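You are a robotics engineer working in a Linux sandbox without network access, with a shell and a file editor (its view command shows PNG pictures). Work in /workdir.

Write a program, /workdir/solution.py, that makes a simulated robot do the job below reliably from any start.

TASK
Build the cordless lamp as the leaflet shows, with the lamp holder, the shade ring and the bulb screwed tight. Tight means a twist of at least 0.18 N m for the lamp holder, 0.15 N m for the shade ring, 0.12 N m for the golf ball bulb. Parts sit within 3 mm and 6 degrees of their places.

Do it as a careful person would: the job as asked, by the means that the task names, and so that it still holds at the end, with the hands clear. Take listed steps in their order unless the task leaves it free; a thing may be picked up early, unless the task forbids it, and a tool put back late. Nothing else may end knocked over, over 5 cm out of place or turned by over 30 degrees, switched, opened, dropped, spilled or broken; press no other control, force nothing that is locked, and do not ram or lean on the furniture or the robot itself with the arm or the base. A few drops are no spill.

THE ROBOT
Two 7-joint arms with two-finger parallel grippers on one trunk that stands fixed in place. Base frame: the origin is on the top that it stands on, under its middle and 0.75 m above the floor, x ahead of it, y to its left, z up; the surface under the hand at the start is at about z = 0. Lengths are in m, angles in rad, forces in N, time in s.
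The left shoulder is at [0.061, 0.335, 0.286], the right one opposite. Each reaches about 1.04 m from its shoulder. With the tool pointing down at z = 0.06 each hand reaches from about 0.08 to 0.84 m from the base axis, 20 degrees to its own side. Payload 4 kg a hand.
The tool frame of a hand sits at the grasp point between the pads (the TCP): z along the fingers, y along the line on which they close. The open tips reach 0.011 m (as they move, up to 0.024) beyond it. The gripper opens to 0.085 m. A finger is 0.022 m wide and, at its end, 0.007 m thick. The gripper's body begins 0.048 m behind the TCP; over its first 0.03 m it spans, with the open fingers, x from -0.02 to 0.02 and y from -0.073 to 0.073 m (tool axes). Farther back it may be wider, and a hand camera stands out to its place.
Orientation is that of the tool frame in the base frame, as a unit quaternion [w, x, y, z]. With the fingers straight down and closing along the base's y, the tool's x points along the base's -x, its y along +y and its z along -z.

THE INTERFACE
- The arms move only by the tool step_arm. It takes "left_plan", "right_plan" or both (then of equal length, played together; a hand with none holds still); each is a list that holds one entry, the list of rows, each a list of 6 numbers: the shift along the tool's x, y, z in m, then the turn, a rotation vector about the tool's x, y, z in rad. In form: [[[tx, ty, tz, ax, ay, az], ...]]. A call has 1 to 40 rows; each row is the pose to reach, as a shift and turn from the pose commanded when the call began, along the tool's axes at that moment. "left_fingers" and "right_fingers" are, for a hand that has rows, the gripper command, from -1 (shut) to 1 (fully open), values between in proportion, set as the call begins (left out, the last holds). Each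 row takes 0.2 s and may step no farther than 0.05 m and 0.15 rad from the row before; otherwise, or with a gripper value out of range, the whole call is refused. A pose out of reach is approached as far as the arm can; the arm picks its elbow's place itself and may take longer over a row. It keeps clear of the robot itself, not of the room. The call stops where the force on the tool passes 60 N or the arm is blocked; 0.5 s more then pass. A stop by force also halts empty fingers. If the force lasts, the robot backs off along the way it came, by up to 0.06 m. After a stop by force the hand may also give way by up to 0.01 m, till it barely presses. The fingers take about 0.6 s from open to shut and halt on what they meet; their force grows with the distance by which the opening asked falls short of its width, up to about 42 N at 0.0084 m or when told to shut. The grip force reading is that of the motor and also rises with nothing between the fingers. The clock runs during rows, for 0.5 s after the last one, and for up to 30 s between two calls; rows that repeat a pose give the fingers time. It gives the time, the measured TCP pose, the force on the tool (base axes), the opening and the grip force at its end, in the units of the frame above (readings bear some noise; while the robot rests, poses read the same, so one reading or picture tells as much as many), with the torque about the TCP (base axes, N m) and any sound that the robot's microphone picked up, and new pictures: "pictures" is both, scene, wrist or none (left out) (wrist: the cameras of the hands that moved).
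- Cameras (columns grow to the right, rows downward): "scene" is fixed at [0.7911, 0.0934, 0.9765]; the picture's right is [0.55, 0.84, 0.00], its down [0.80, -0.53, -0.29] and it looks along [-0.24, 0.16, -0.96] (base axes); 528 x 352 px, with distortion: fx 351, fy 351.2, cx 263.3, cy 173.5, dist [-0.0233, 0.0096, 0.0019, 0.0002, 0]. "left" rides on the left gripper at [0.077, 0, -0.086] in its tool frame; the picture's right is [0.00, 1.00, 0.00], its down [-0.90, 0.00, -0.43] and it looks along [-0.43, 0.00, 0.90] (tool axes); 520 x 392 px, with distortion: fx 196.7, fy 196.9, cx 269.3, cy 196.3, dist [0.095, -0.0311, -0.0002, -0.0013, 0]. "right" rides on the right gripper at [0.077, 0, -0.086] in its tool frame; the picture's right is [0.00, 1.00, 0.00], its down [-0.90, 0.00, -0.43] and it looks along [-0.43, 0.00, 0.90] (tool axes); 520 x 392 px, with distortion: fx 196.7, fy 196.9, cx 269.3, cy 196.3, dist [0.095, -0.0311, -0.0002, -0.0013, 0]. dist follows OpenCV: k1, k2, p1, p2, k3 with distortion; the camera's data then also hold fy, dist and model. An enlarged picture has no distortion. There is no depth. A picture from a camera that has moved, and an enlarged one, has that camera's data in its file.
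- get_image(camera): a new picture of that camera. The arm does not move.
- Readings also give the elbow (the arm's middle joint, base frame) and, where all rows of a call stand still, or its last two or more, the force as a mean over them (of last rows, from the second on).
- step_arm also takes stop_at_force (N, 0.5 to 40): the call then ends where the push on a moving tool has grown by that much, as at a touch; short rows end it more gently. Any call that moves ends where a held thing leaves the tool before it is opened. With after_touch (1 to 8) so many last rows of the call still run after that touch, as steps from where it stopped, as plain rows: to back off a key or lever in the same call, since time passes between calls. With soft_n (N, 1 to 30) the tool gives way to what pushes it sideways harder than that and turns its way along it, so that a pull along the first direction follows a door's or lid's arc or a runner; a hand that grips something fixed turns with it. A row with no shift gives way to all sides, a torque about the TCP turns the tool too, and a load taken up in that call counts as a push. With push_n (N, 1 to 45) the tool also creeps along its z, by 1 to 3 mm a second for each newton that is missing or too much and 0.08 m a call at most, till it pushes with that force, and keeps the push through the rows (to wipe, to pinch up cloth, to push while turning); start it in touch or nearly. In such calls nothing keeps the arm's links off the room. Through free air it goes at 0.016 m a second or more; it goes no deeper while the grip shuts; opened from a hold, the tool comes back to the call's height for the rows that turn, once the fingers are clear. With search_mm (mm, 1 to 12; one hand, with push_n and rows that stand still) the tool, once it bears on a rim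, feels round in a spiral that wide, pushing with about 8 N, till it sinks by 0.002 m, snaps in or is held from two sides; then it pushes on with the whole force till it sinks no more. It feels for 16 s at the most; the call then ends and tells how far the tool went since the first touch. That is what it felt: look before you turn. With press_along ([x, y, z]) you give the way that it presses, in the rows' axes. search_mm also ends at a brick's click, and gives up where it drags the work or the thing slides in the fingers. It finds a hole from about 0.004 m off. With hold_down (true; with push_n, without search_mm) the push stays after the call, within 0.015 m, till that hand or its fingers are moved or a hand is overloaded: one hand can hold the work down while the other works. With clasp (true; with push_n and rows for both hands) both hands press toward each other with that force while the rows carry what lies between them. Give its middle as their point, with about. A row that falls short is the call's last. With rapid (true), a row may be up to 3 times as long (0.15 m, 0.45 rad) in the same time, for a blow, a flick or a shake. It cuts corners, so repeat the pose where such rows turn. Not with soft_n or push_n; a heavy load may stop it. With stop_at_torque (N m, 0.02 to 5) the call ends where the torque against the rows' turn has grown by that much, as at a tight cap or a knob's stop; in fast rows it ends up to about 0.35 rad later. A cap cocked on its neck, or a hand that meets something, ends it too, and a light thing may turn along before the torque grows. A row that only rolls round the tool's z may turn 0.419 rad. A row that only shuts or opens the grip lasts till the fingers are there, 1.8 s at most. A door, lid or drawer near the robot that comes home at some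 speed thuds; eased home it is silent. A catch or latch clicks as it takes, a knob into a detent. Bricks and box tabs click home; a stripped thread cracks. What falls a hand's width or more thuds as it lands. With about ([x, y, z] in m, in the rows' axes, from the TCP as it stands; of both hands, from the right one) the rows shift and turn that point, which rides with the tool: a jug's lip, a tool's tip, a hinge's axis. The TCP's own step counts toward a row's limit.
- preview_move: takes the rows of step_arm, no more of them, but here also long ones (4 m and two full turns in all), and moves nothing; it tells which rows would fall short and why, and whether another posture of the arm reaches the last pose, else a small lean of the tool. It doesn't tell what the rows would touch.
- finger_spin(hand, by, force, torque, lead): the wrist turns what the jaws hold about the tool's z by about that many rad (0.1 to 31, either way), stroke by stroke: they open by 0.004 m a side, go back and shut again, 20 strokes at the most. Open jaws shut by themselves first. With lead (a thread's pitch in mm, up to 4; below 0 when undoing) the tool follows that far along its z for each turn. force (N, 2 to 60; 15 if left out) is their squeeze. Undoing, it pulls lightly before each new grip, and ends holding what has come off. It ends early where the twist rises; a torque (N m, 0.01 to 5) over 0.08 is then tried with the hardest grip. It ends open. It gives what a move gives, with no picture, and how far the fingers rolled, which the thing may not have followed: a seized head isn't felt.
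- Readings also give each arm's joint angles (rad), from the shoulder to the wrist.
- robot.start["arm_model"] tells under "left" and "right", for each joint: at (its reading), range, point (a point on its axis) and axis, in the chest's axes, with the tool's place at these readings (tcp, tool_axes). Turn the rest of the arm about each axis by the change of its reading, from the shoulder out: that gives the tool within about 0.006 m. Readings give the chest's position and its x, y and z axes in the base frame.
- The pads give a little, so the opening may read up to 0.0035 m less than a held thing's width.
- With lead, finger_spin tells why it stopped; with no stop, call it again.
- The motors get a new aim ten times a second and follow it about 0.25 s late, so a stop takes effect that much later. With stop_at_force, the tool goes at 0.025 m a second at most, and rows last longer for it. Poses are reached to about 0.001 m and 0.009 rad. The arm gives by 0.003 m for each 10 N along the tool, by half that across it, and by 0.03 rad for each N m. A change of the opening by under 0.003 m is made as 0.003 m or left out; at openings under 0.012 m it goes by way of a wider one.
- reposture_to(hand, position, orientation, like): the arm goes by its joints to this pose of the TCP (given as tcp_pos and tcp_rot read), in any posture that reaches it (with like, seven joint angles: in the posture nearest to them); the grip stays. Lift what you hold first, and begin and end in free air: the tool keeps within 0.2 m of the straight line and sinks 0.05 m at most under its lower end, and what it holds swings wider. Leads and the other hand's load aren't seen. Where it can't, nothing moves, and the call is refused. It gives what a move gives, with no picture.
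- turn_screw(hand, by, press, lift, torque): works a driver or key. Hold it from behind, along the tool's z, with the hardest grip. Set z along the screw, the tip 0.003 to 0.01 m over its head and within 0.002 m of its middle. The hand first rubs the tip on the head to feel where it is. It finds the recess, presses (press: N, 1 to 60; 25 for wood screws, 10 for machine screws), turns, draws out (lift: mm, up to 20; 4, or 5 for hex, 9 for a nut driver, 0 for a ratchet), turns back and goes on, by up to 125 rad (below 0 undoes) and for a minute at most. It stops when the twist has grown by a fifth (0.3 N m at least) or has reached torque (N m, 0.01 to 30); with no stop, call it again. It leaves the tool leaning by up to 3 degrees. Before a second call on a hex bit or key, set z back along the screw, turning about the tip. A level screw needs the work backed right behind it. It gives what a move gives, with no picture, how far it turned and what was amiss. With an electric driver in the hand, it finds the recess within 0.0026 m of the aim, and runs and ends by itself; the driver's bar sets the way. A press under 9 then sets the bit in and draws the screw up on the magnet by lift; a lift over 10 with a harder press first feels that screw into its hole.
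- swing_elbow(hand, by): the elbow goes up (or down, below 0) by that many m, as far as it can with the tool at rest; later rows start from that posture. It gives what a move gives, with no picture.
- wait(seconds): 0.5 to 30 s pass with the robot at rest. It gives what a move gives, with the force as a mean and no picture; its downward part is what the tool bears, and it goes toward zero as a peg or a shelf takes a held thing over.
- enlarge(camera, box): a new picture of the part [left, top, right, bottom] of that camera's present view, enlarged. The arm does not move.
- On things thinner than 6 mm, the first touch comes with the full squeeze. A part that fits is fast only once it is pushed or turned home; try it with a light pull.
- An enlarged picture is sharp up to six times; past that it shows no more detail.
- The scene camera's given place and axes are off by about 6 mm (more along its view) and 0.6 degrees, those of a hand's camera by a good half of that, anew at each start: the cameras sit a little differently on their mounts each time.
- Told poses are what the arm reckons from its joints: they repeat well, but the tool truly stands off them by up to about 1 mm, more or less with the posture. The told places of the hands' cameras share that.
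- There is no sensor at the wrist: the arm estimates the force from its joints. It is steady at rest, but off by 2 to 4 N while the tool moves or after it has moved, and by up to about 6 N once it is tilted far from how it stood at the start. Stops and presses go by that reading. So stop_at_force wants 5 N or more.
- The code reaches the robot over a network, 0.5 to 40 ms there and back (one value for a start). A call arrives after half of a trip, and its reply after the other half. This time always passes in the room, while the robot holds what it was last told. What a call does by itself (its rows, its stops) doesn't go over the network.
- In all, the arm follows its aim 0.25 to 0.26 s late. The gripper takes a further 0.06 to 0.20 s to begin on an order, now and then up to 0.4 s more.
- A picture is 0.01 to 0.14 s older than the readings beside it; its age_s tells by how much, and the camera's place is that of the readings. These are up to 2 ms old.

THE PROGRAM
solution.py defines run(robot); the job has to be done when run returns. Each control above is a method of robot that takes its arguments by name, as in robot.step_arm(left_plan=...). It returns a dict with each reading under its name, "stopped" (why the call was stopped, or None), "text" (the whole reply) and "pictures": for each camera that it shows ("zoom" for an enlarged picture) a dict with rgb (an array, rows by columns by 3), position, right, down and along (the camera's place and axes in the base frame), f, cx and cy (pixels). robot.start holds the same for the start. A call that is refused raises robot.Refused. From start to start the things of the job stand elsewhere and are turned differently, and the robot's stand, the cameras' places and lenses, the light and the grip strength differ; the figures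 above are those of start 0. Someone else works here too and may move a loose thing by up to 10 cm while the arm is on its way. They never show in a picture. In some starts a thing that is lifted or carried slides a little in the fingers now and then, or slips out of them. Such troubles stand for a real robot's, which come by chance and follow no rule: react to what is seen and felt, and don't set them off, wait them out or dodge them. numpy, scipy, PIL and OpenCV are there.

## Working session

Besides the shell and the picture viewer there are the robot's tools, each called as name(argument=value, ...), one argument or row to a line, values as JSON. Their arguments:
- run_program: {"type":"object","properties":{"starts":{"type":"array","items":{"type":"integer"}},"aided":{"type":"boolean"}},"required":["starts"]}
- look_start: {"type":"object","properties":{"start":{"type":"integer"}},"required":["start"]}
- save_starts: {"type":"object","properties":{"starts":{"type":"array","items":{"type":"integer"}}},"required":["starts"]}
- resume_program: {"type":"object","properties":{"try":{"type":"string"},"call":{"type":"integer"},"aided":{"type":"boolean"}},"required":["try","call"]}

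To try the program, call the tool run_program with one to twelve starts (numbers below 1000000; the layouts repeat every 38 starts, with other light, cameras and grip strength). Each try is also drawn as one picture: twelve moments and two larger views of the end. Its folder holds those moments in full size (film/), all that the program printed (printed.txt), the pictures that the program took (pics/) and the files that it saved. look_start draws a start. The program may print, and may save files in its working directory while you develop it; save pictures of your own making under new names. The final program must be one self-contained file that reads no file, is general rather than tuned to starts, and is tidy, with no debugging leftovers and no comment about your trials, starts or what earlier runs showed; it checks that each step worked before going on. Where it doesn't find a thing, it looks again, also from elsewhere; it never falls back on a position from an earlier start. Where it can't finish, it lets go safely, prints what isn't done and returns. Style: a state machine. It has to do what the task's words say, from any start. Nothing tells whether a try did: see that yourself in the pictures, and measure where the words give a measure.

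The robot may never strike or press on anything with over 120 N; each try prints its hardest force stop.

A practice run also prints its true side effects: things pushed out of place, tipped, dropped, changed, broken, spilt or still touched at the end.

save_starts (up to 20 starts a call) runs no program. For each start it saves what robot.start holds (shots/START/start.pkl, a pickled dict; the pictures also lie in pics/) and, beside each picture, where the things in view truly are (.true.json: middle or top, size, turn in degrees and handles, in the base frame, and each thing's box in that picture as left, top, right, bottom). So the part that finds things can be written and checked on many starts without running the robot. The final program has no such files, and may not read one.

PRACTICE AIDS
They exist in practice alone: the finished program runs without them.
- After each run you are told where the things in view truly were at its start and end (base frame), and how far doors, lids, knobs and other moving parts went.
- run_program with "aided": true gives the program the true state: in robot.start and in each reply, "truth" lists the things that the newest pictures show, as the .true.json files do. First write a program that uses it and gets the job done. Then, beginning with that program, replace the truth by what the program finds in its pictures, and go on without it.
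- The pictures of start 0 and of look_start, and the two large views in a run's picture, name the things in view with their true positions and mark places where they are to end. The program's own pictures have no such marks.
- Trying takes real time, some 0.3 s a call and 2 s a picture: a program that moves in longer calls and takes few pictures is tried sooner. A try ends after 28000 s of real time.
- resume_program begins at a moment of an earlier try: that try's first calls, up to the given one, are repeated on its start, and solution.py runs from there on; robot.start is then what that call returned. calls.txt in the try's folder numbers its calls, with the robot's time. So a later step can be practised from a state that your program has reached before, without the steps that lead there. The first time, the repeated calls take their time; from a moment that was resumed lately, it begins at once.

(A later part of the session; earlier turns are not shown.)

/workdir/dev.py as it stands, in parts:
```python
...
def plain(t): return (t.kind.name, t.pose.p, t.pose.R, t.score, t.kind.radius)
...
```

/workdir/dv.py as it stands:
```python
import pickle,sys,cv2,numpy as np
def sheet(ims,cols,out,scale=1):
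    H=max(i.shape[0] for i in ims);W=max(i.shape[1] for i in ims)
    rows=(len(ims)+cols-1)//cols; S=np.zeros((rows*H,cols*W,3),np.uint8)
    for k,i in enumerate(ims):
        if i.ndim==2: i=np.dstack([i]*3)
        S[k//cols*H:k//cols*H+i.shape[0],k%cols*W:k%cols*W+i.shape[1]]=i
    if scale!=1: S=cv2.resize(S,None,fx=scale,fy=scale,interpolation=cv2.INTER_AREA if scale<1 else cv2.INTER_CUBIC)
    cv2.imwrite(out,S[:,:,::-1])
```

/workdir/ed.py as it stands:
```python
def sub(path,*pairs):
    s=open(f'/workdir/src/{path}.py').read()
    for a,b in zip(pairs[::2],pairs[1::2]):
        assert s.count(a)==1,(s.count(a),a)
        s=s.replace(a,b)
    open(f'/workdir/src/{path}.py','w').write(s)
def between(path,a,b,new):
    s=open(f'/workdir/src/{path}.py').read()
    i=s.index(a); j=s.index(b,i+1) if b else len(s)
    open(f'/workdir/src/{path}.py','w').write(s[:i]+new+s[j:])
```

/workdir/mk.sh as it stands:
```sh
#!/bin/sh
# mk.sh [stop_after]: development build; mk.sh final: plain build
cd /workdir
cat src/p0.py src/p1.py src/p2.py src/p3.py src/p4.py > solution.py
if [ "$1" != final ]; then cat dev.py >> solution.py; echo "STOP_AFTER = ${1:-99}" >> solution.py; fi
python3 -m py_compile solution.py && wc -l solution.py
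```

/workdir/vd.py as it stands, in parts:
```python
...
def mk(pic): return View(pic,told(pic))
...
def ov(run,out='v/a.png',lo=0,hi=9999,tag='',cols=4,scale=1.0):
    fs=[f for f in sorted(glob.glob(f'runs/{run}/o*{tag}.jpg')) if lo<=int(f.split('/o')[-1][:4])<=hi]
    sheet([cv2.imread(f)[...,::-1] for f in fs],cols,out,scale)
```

run_program(
  starts=[0,21],
  aided=true,
)

```text
start 0: the program ran to its end; ended at 363 s after 139 calls; force stops 0; side effects: none; picture: runs/019_start0/film.png
truly, at the start (base frame, m): lamp base middle [0.379, 0.162, 0.114], turned -77.0 degrees; foot collar middle [0.606, 0.118, 0.014], turned 122.0 degrees; large crystal ball middle [0.521, -0.123, 0.031], turned -3.0 degrees; spacer middle [0.654, -0.013, 0.011], turned -53.0 degrees; medium crystal ball middle [0.559, -0.038, 0.027], turned 119.0 degrees; spacer middle [0.442, 0.021, 0.011], turned 122.0 degrees; small crystal ball middle [0.497, 0.049, 0.022], turned -94.0 degrees; neck sleeve middle [0.711, 0.014, 0.017], turned -153.0 degrees; drum shade middle [0.287, 0.378, 0.05], turned 122.0 degrees; lamp holder middle [0.462, 0.393, 0.034], turned 122.0 degrees; shade ring middle [0.371, 0.466, 0.013], turned -161.0 degrees; golf ball bulb middle [0.313, 0.494, 0.022], turned -59.0 degrees; cordless lamp leaflet middle [0.196, 0.035, 0.133], turned 121.0 degrees; lamp stem tray middle [0.561, 0.001, 0.008], turned 122.0 degrees; lamp shade tray middle [0.334, 0.408, 0.012], turned 122.0 degrees
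truly, at the end (base frame, m): lamp base middle [0.379, 0.162, 0.114], turned -77.0 degrees; foot collar middle [0.379, 0.163, 0.029], turned 55.0 degrees; large crystal ball middle [0.379, 0.163, 0.064], turned -33.0 degrees; spacer middle [0.654, -0.013, 0.011], turned -53.0 degrees; medium crystal ball middle [0.559, -0.038, 0.027], turned 119.0 degrees; spacer middle [0.379, 0.163, 0.096], turned 139.0 degrees; small crystal ball middle [0.497, 0.049, 0.022], turned -94.0 degrees; neck sleeve middle [0.711, 0.014, 0.017], turned -153.0 degrees; drum shade middle [0.287, 0.378, 0.05], turned 122.0 degrees; lamp holder middle [0.462, 0.393, 0.034], turned 122.0 degrees; shade ring middle [0.371, 0.466, 0.013], turned -161.0 degrees; golf ball bulb middle [0.313, 0.494, 0.022], turned -59.0 degrees; lamp shade tray middle [0.334, 0.408, 0.012], turned 122.0 degrees; storm peg middle [0.463, -0.71, 0.243], turned -157.0 degrees; peg tray middle [0.511, -0.786, 0.237], turned -148.0 degrees; parcel label middle [0.464, -0.711, 0.125], turned -148.0 degrees
done 3 sim 363.1 real 388 again {'0:CALIBRATE': 2}

start 21: the program ran to its end; ended at 410 s after 246 calls; force stops 0; side effects: none; picture: runs/019_start21/film.png
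truly, at the start (base frame, m): lamp base middle [0.514, -0.324, 0.114], turned 13.0 degrees; foot collar middle [0.574, -0.562, 0.014], turned 50.0 degrees; large crystal ball middle [0.335, -0.519, 0.031], turned 159.0 degrees; spacer middle [0.493, -0.647, 0.011], turned 60.0 degrees; medium crystal ball middle [0.458, -0.572, 0.027], turned -165.0 degrees; spacer middle [0.431, -0.437, 0.011], turned 50.0 degrees; small crystal ball middle [0.519, -0.511, 0.022], turned -7.0 degrees; neck sleeve middle [0.495, -0.708, 0.017], turned 48.0 degrees; drum shade middle [0.693, -0.154, 0.05], turned 55.0 degrees; lamp holder middle [0.774, -0.309, 0.034], turned 55.0 degrees; shade ring middle [0.854, -0.244, 0.013], turned -5.0 degrees; golf ball bulb middle [0.898, -0.175, 0.023], turned -153.0 degrees; lamp stem tray middle [0.449, -0.556, 0.008], turned 50.0 degrees; cordless lamp leaflet middle [0.357, -0.143, 0.133], turned 63.0 degrees
truly, at the end (base frame, m): lamp base middle [0.514, -0.324, 0.114], turned 13.0 degrees; foot collar middle [0.514, -0.325, 0.029], turned 60.0 degrees; large crystal ball middle [0.515, -0.325, 0.064], turned 41.0 degrees; spacer middle [0.493, -0.647, 0.011], turned 60.0 degrees; medium crystal ball middle [0.458, -0.572, 0.027], turned -165.0 degrees; spacer middle [0.514, -0.325, 0.096], turned 32.0 degrees; small crystal ball middle [0.519, -0.511, 0.022], turned -7.0 degrees; neck sleeve middle [0.495, -0.708, 0.017], turned 48.0 degrees; drum shade middle [0.693, -0.154, 0.05], turned 55.0 degrees; lamp holder middle [0.774, -0.309, 0.034], turned 55.0 degrees; shade ring middle [0.854, -0.244, 0.013], turned -5.0 degrees; golf ball bulb middle [0.898, -0.175, 0.023], turned -153.0 degrees; lamp stem tray middle [0.449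, -0.556, 0.008], turned 50.0 degrees; cordless lamp leaflet middle [0.357, -0.143, 0.133], turned 63.0 degrees
done 3 sim 410.3 real 488 again {}
```

```bash
cd /workdir
awk '/STATE grasp foot/{f=1} /STATE find large/{f=0} f' runs/019_start0/log.txt | cut -c1-190; grep mount runs/019_start*/log.txt
```

```text
[ 196.2 r  226 c63] STATE grasp foot collar 0
[ 196.2 r  227 c63]   grasp merit 3.83 head -66 tilt 50 open 56 p [601.9 128.2  30. ]
[ 210.9 r  230 c64]      step_ 18 {} p [601.2 127.7  85.2] F [-1.8 -2.1  1.9] Mz 0.29 w 85.2 0.1 q [-0.6  1.1 -1.   1.9 -0.   0.1  1.3] 
[ 212.3 r  231 c65]      step_ 2 {'fingers': 0.318} p [601.2 127.7  85.1] F [-1.6 -2.2  2.1] Mz 0.3 w 56.4 0.1 q [-0.6  1.1 -1.   1.9 -0.   0.1  1.3] 
[ 212.3 r  231 c66]   fit foot collar 0.86 moved [ 0.4 -0.7 -0.3] at [606.6 118.3  13.9] err [ 0.6  0.3 -0.1] tilt 0.0/0
[ 213.2 r  232 c67]      step_ 1 {} p [603.3 128.2  85.1] F [-2.4 -1.8  2.3] Mz 0.35 w 56.4 0.1 q [-0.6  1.1 -1.   1.9 -0.   0.1  1.3] 
[ 215.5 r  233 c68]      step_ 9 {'t_force': 7} p [603.2 128.1  40.2] F [-2.3 -1.6  3.2] Mz 0.34 w 56.4 0.1 q [-0.6  1.2 -0.9  1.8  0.   0.1  1.4] 
[ 216.8 r  234 c69]      step_ 4 {'t_force': 7} p [603.3 127.8  30. ] F [-2.2 -1.8  1.7] Mz 0.45 w 56.4 0.1 q [-0.6  1.2 -0.9  1.8  0.   0.1  1.4] 
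[ 218.5 r  236 c70]      step_ 4 {'fingers': -0.294} p [603.3 127.8  30. ] F [-2.1 -1.5  1.9] Mz 0.42 w 39.6 34.7 q [-0.6  1.2 -0.9  1.8  0.   0.1  1.4] 
[ 220.2 r  238 c71]      step_ 6 {} p [603.  128.5  65. ] F [-1.7 -1.2  0.6] Mz 0.17 w 39.6 34.3 q [-0.6  1.2 -0.9  1.8  0.   0.1  1.3] 
[ 220.2 r  239 c72]   fit foot collar 0.89 moved [ 1.3  0.6 -0.4] at [607.2 119.1  48.8] err [ 0.2  0.1 -0.2] tilt 0.0/0
[ 220.2 r  239 c72]   held True (array([-13. ,  -0.4,  24.1]), array([ 0.765, -0.003, -0.644]))
[ 220.2 r  239 c72] STATE align foot collar 0
[ 225.2 r  244 c73]      step_ 19 {} p [433.4 220.4 273. ] F [-1.7 -0.7 -0.4] Mz -0.13 w 39.6 34.3 q [-0.7  1.  -1.2  1.4  0.   1.6  1.9] 
[ 227.7 r  247 c74]      swing 0 {'by': 0.3} p [433.2 220.5 273.1] F [-0.7  0.1  0. ] Mz -0.06 w 39.6 34.3 q [-0.3  0.7 -0.3  1.4 -0.4  1.7  2.4]  left hand out of reach, approached as far a
[ 227.7 r  247 c75]   fit rod tip 0.68 moved [ 0.6  0.9 -0. ] at [379.7 163.5 223. ] err [  0.7   1.5 109. ] tilt 0.0/0
[ 229.9 r  249 c76]      step_ 8 {} p [386.4 171.  268.7] F [ 0.4  0.1 -0.7] Mz -0.23 w 39.6 35.1 q [-0.2  0.6 -0.3  1.6 -0.5  1.6  2.4] 
[ 229.9 r  250 c77]   fit foot collar 0.87 moved [-0.   0.  -0.1] at [379.9 163.2 252.4] err [-0.1  0.2 -0.6] tilt 0.4/0
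[ 229.9 r  250 c77]   held True (array([-13.1,  -0.4,  24.2]), array([ 0.765, -0.006, -0.644]))
[ 231.6 r  252 c78]      step_ 3 {} p [386.6 170.9 261. ] F [-0.1 -0.7 -0.7] Mz -0.26 w 39.6 34.9 q [-0.2  0.6 -0.3  1.6 -0.5  1.6  2.4] 
[ 231.6 r  252 c78] STATE lower foot collar 0
[ 232.3 r  253 c79]      step_ 1 {} p [386.7 170.6 257.2] F [-0.6 -0.5 -0.4] Mz -0.21 w 39.6 34.6 q [-0.2  0.6 -0.3  1.6 -0.5  1.6  2.4] 
[ 234.4 r  255 c80]      step_ 8 {'t_force': 7} p [385.9 170.8 245.5] F [-0.9 -0.7 -0.1] Mz -0.15 w 39.6 34.7 q [-0.2  0.6 -0.3  1.6 -0.5  1.5  2.4] 
[ 243.0 r  263 c81]      step_ 40 {'t_force': 7} p [386.3 170.6  48.8] F [ 0.1 -0.7  1. ] Mz -0.2 w 39.6 34.6 q [-0.2  1.  -0.3  1.7 -0.4  1.1  2.6] 
[ 245.3 r  266 c82]      step_ 7 {'t_force': 7} p [385.8 170.6  44.8] F [ 0.2 -0.7  1.6] Mz -0.19 w 39.6 35.4 q [-0.2  1.  -0.3  1.7 -0.4  1.1  2.6] stopped in row 7 (left hand): the force o
[ 246.6 r  267 c83]      step_ 3 {'fingers': 0.129} p [385.8 170.6  44.8] F [ 0.1 -0.9  1.1] Mz -0.19 w 48.8 0.0 q [-0.2  1.  -0.3  1.7 -0.4  1.1  2.6] 
[ 247.9 r  267 c84]      step_ 4 {} p [385.5 170.7  84.3] F [-0.6  0.8  0.8] Mz 0.03 w 48.8 0.1 q [-0.2  0.9 -0.3  1.7 -0.4  1.2  2.6] 
[ 247.9 r  267 c84] STATE check foot collar 0
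[ 252.1 r  270 c85]      step_ 18 {} p [326.3 347.3 246.6] F [-1.7 -0.8  0.7] Mz 0.15 w 48.4 0.0 q [-0.7  0.1 -0.   2.2 -0.6  1.2  2.4] 
[ 252.1 r  271 c86]   fit foot collar 0.53 moved [-1.2  0.1 -0. ] at [378.5 163.6  29. ] err [-0.5  1.6 -0. ] tilt 0.0/0
runs/019_start0/log.txt:[  47.2 r   36 c21]   mount 8 [ 1.5 -1.6  1.7] [-2.9 -4.1 -0.8] axis [379.3 162.8   0. ] miss 2.9
runs/019_start0/log.txt:[  75.6 r   57 c35]   mount 8 [ 0.9 -1.5  1.6] [-2.7 -0.5  0.3] axis [379.1 162.6   0. ] miss 0.9
runs/019_start21/log.txt:[  46.7 r   35 c22]   mount 8 [-3.6  0.5 -4.4] [-2.2  0.8  0.7] axis [ 514.2 -323.4    0. ] miss 0.3
```

```bash
cd /workdir && grep 'STATE\|FAILED' runs/019_start21/log.txt | cut -c1-70 | head -40; grep -c swing runs/019_start21/log.txt; awk '/STATE survey/{f=1} /STATE find foot/{f=0} f' runs/019_start21/log.txt | grep -v saw | cut -c1-220 | sed -n '1,12p;40,46p'
```

```text
[   0.0 r    0 c0] STATE park foot collar 0
[  16.0 r   10 c3] STATE find_lamp foot collar 0
[  21.9 r   17 c9] STATE calibrate foot collar 0
[  53.0 r   47 c26] STATE survey foot collar 0
[ 133.7 r  169 c46] STATE find foot collar 0
[ 156.2 r  189 c50] STATE grasp foot collar 0
[ 182.2 r  202 c59] STATE align foot collar 0
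[ 268.0 r  326 c181] STATE lower foot collar 0
[ 284.1 r  344 c187] STATE check foot collar 0
[ 292.2 r  349 c190] STATE find large ball 1
[ 298.0 r  368 c194] STATE grasp large ball 1
[ 323.7 r  383 c203] STATE align large ball 1
[ 344.1 r  407 c212] STATE lower large ball 1
[ 359.1 r  425 c218] STATE check large ball 1
[ 363.1 r  428 c220] STATE find spacer 2
[ 368.6 r  437 c224] STATE grasp spacer 2
[ 386.7 r  452 c233] STATE align spacer 2
[ 394.1 r  462 c238] STATE lower spacer 2
[ 407.2 r  486 c244] STATE check spacer 2
[ 410.3 r  488 c246] STATE find medium ball 3
1
[  53.0 r   47 c26] STATE survey foot collar 0
[  61.6 r   49 c27]      step_ 14 {} p [ 427.3 -602.4  383.7] F [ 0.8 -1.1 -1.2] Mz -0.05 w 85.1 0.1 q [-0.5  0.2  0.2  1.3 -0.1  1.4  0.1] 
[  62.3 r   50 c28]      step_ 1 {'fingers': 1.0} p [ 427.4 -602.4  383.7] F [ 0.8 -1.1 -1.1] Mz -0.03 w 85.1 0.1 q [-0.5  0.2  0.2  1.3 -0.1  1.4  0.1] 
[  85.3 r   82 c31]      step_ 19 {} p [ 689.1 -277.6  385.1] F [ 0.  -1.5  0.3] Mz -0.06 w 85.1 0.0 q [ 0.1  0.8  0.   0.5 -0.   1.8  0. ] 
[  86.0 r   82 c32]      step_ 1 {'fingers': 1.0} p [ 689.  -277.7  385.4] F [-0.1 -1.5  0.4] Mz -0.06 w 85.1 0.0 q [ 0.1  0.8  0.   0.5 -0.   1.8  0. ] 
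[ 102.4 r  103 c35]      step_ 23 {} p [ 237.8 -462.9  383.6] F [ 0.5 -2.   0.7] Mz 0.03 w 85.1 0.0 q [-0.4 -0.3  0.1  1.9  0.1  1.5 -0.1] 
[ 103.1 r  104 c36]      step_ 1 {'fingers': 1.0} p [ 237.9 -463.   383.6] F [ 0.4 -2.1  0.8] Mz 0.04 w 85.1 0.0 q [-0.4 -0.3  0.1  1.9  0.1  1.5 -0.1] 
[ 120.2 r  125 c39]      step_ 26 {} p [623.7 -39.4 382.8] F [ 0.2 -1.3  1. ] Mz -0.05 w 85.1 0.0 q [ 0.4  0.8 -0.2  0.5  0.2  1.8 -0. ] 
[ 120.9 r  126 c40]      step_ 1 {'fingers': 1.0} p [623.7 -39.5 383. ] F [ 0.  -1.3  0.9] Mz -0.05 w 85.1 0.0 q [ 0.4  0.8 -0.2  0.5  0.2  1.8 -0. ] 
[ 132.9 r  142 c43]      step_ 13 {} p [ 738.6 -235.2  348.4] F [-0.8  1.5  0.9] Mz -0.24 w 85.1 0.0 q [ 0.   0.6 -0.2  1.   0.1  1.1 -0.1] 
[ 133.7 r  142 c44]      step_ 1 {'fingers': 1.0} p [ 738.6 -235.1  348.2] F [-0.9  1.5  1. ] Mz -0.24 w 85.1 0.0 q [ 0.   0.6 -0.2  1.   0.1  1.1 -0.1] 
```

```bash
cd /workdir && wc -l src/*.py && cat mk.sh && cat src/p0.py src/p1.py
```

```text
   97 src/p0.py
  177 src/p1.py
  464 src/p2.py
  304 src/p3.py
  522 src/p4.py
 1564 total
#!/bin/sh
# mk.sh [stop_after]: development build; mk.sh final: plain build
cd /workdir
cat src/p0.py src/p1.py src/p2.py src/p3.py src/p4.py > solution.py
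if [ "$1" != final ]; then cat dev.py >> solution.py; echo "STOP_AFTER = ${1:-99}" >> solution.py; fi
python3 -m py_compile solution.py && wc -l solution.py
import math
from collections import Counter
from dataclasses import dataclass
from enum import Enum, auto
from functools import cached_property, lru_cache
from itertools import product

import cv2
import numpy as np
from scipy.optimize import least_squares
from scipy.spatial.transform import Rotation

UP = np.array([0.0, 0.0, 1.0])
FULL_OPEN = 0.085


# ---------------------------------------------------------------- geometry

def turn(vector):
    """Rotation matrix of a rotation vector."""
    return cv2.Rodrigues(np.asarray(vector, float))[0]


def rotvec(matrix):
    return Rotation.from_matrix(matrix).as_rotvec()


def unit(vector):
    vector = np.asarray(vector, float)
    return vector / np.maximum(np.linalg.norm(vector, axis=-1, keepdims=True), 1e-12)


def angle_between(a, b):
    return math.acos(np.clip(unit(a) @ unit(b), -1.0, 1.0))


def swing(a, b):
    """The smallest rotation that takes direction a to direction b."""
    normal = np.cross(a, b)
    if np.linalg.norm(normal) < 1e-9:
        normal = np.cross(a, [0.6, 0.8, 0.0])
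    return turn(unit(normal) * angle_between(a, b))


def bearing(vector):
    return math.atan2(vector[1], vector[0])


def wrap(angle):
    return (angle + math.pi) % (2 * math.pi) - math.pi


def tool_axes(heading, tilt=0.0):
    """Fingers down, then leaned by tilt toward heading, with the camera on that side."""
    return turn(UP * heading) @ turn([0.0, -tilt, 0.0]) @ np.diag([1.0, -1.0, -1.0])


@dataclass(frozen=True)
class Pose:
    """A frame in the base frame: origin p and axes R."""
    p: np.ndarray
    R: np.ndarray

    def __matmul__(self, inner):
        return Pose(self.to_base(inner.p), self.R @ inner.R)

    @property
    def inverse(self):
        return Pose(-self.p @ self.R, self.R.T)

    def shifted(self, by):
        return Pose(self.p + by, self.R)

    def to_base(self, points):
        return points @ self.R.T + self.p

    def to_local(self, points):
        return (points - self.p) @ self.R

    def toward(self, other, share):
        return Pose(self.p + share * (other.p - self.p),
                    self.R @ turn(share * rotvec(self.R.T @ other.R)))


def spun(angle):
    """A turn about z, as a frame."""
    return Pose(np.zeros(3), turn(UP * angle))


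def level(point, height):
    """The point at this height over another."""
    return np.array([point[0], point[1], height])


def span(a, b):
    """Distance of two points as seen from above."""
    return math.hypot(a[0] - b[0], a[1] - b[1])


# -------------------------------------------------------------------- arms

class Chain:
    """Kinematics of one arm, for many postures at once."""

    def __init__(self, start, side):
        model = start["arm_model"][side]
        chest = Pose(np.array(start["chest position"]), np.array(start["chest axes"]).T)
        self.zero = np.array(model["at"])
        self.limits = np.array(model["range"])
        self.limits[3, 0] = 0.25  # a nearly straight elbow leaves no reach to spare
        self.points = chest.to_base(np.array(model["point"]))
        self.axes = unit(np.array(model["axis"]) @ chest.R.T)
        self.skew = np.cross(np.eye(3), self.axes[:, None, :])
        self.tool = Pose(chest.to_base(np.array(model["tcp"])), chest.R @ np.array(model["tool_axes"]).T)
        self.shoulder, elbow, wrist = self.points[[1, 3, 5]]
        self.upper = np.linalg.norm(elbow - self.shoulder)
        self.fore = np.linalg.norm(wrist - elbow)
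        self.hand = np.linalg.norm(self.tool.p - wrist)
        bent = self.forward(np.array([[0.0, 1.0, 0.0, 1.0, 0.0, 1.0, 0.0]]))
        self.zero_heading = bearing(bent[0][0] - self.shoulder)

    def forward(self, q):
        """Tool positions, tool axes, joint points and joint axes."""
        change = (q - self.zero)[:, :, None, None]
        turns = np.eye(3) + np.sin(change) * self.skew + (1 - np.cos(change)) * (self.skew @ self.skew)
        R, t = np.tile(np.eye(3), (len(q), 1, 1)), np.zeros((len(q), 3))
        points, axes = [], []
        for i, (point, axis) in enumerate(zip(self.points, self.axes)):
            points.append(R @ point + t)
            axes.append(R @ axis)
            R = R @ turns[:, i]
            t = points[-1] - R @ point
        return R @ self.tool.p + t, R @ self.tool.R, np.stack(points, 1), np.stack(axes, 1)

    def refine(self, q, p, R, steps, pull):
        """Damped Newton steps toward tool poses; spare freedom eases the twisting joints."""
        for _ in range(steps):
            at, axes_at, points, axes = self.forward(q)
            error = np.hstack([p - at, 0.3 * rotvec(R @ axes_at.transpose(0, 2, 1))])
            J = np.concatenate([np.cross(axes, at[:, None] - points), 0.3 * axes], 2).transpose(0, 2, 1)
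            inverse = J.transpose(0, 2, 1) @ np.linalg.inv(J @ J.transpose(0, 2, 1) + 1e-5 * np.eye(6))
            ease = -pull * q * [0, 0, 1.0, 0, 0.1, 0, 0]
            step = (inverse @ (error[..., None] - J @ ease[..., None]))[..., 0] + ease
            q = q + step * np.minimum(1.0, 0.4 / np.maximum(abs(step).max(1, keepdims=True), 1e-9))
        at, axes_at = self.forward(q)[:2]
        miss = np.linalg.norm(p - at, axis=1) + 0.3 * np.linalg.norm(rotvec(R @ axes_at.transpose(0, 2, 1)), axis=1)
        return q, miss

    def margin(self, q):
        """Distance from the nearest joint limit."""
        return np.minimum(q - self.limits[:, 0], self.limits[:, 1] - q).min(-1)

    def solve(self, poses):
        """Elbow-up postures for tool poses, and their margins (negative: out of reach)."""
        p, R = np.array([pose.p for pose in poses]), np.array([pose.R for pose in poses])
        wrist = p - self.hand * R[:, :, 2] - self.shoulder
        reach = np.linalg.norm(wrist, axis=1)
        heading = np.arctan2(wrist[:, 1], wrist[:, 0])
        outward = np.stack([np.cos(heading), np.sin(heading), 0 * heading], 1)
        cosine = (reach ** 2 - self.upper ** 2 - self.fore ** 2) / (2 * self.upper * self.fore)
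        q = np.zeros((len(p), 7))
        q[:, 0] = wrap(heading - self.zero_heading) * self.axes[0, 2]
        q[:, 3] = np.arccos(np.clip(cosine, -0.9, 0.99))
        q[:, 1] = np.arccos(wrist[:, 2] / reach) - np.arctan2(
            self.fore * np.sin(q[:, 3]), self.upper + self.fore * np.cos(q[:, 3]))
        q[:, 5] = math.pi - np.arctan2((R[:, :, 2] * outward).sum(1), -R[:, 2, 2]) - q[:, 1] - q[:, 3]
        _, straight, _, axes = self.forward(q)
        rolled = straight.transpose(0, 2, 1) @ R
        q[:, 6] = np.arctan2(rolled[:, 1, 0] - rolled[:, 0, 1], rolled[:, 0, 0] + rolled[:, 1, 1]) \
            * np.sign((axes[:, 6] * straight[:, :, 2]).sum(1))
        q, _ = self.refine(q, p, R, 14, 0.4)
        q, miss = self.refine(q, p, R, 3, 0.0)
        q = wrap(q)
        return q, np.where(miss < 0.001, self.margin(q), -1.0)


class Arm:
    """One arm: keeps the last readings and the commanded pose, and turns poses into rows."""

    def __init__(self, robot, side):
        self.robot, self.side = robot, side
        self.chain = Chain(robot.start, side)
        self.read(robot.start)
        self.aim = self.pose
        picture = robot.start["pictures"][side]
        self.lens = View(picture, camera_frame(picture))
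        self.mount = self.pose.inverse @ self.lens.frame
        self.mount_error = spun(0.0)

    def read(self, reply):
        side = self.side
        w, x, y, z = reply[side + "_tcp_rot"]
        self.pose = Pose(np.array(reply[side + "_tcp_pos"]), Rotation.from_quat([x, y, z, w]).as_matrix())
        self.q = np.array(reply[side + "_joint angles"])
        self.width = reply[side + "_grip_width"]
        self.squeeze = reply[side + "_grasp_force"]
        self.force = np.array(reply[side + "_contact_force"])
        self.moment = np.array(reply[side + "_moment"])
        self.text = reply["text"]
        self.stopped = reply["stopped"]

    def step(self, poses, width=None, **options):
        """One call through the given poses, a row each. True if it ran to its end."""
        rows = [[*map(float, self.aim.to_local(pose.p)), *map(float, rotvec(self.aim.R.T @ pose.R))]
                for pose in poses]
        return self.send(rows, poses[-1], width, **options)

    def send(self, rows, end, width=None, **options):
        options[self.side + "_plan"] = [rows]
        if width is not None:
            options[self.side + "_fingers"] = float(np.clip(2 * width / FULL_OPEN - 1, -1, 1))
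        self.read(self.robot.step_arm(pictures="none", **options))
        done = not self.stopped and "out of reach" not in self.text
        self.aim = end if done else self.pose
        return done

    def follow(self, poses, stride=0.045, settle=0, **options):
        """Goes through the poses on straight legs. True if it got there."""
        rows, last = [], self.aim
        for pose in poses:
            count = max(np.linalg.norm(pose.p - last.p) / stride,
                        np.linalg.norm(rotvec(last.R.T @ pose.R)) / 0.14)
            count = max(1, math.ceil(count - 1e-6))
            rows += [last.toward(pose, (i + 1) / count) for i in range(count)]
            last = pose
        rows += [last] * settle
        while rows:
            count = 1
            while count < min(len(rows), 40) and np.linalg.norm(rotvec(self.aim.R.T @ rows[count].R)) < 2.8:
                count += 1
            if not self.step(rows[:count], **options):
                return False
            rows = rows[count:]
        return True

    def grip(self, width, rows=3):
        return self.step([self.aim] * rows, width)

    def reposture(self, pose, q):
        x, y, z, w = map(float, Rotation.from_matrix(pose.R).as_quat())
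        self.read(self.robot.reposture_to(hand=self.side, position=pose.p.tolist(),
                                          orientation=[w, x, y, z], like=q.tolist()))
        self.aim = self.pose if self.stopped else pose
        return not self.stopped

    def straighten(self):
        """Brings the elbow back up if it has drifted aside."""
        q, margin = self.chain.solve([self.pose])
        elbows = self.chain.forward(np.vstack([q, self.q]))[2][:, 3]
        if margin[0] > 0 and np.linalg.norm(elbows[0] - elbows[1]) > 0.1:
            self.read(self.robot.swing_elbow(hand=self.side, by=0.3))
            self.aim = self.pose

    def roll(self, angle, stride, pitch=0.0, **options):
        """Turns the tool about its z, going along it as a thread would. True if it ran to its end."""
        count = math.ceil(abs(angle) / stride)
        rows = [[0.0, 0.0, float(pitch * a / (2 * math.pi)), 0.0, 0.0, float(a)]
                for a in np.arange(1, count + 1) * angle / count]
        return self.send(rows, self.aim @ Pose(np.array(rows[-1][:3]), turn(rows[-1][3:])), **options)

    def look(self, point=None, half=0.0):
        """A picture of the hand's camera; with a point, enlarged to show so much round it."""
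        if point is None:
            picture = self.robot.get_image(camera=self.side)["pictures"][self.side]
        else:
            lens = self.lens
            point = lens.frame.to_base((self.pose @ self.mount @ self.mount_error).to_local(point))
            extent = np.clip(half / lens.pixel_size(point) / lens.size[1], 1 / 12, 0.49) * lens.size
            middle = np.clip(lens.project(point), extent, lens.size - extent)
            box = np.r_[middle - extent, middle + extent].round().astype(int).tolist()
            picture = self.robot.enlarge(camera=self.side, box=box)["pictures"]["zoom"]
        told = camera_frame(picture)
        self.pose = told @ self.mount.inverse
        return View(picture, told @ self.mount_error)
```

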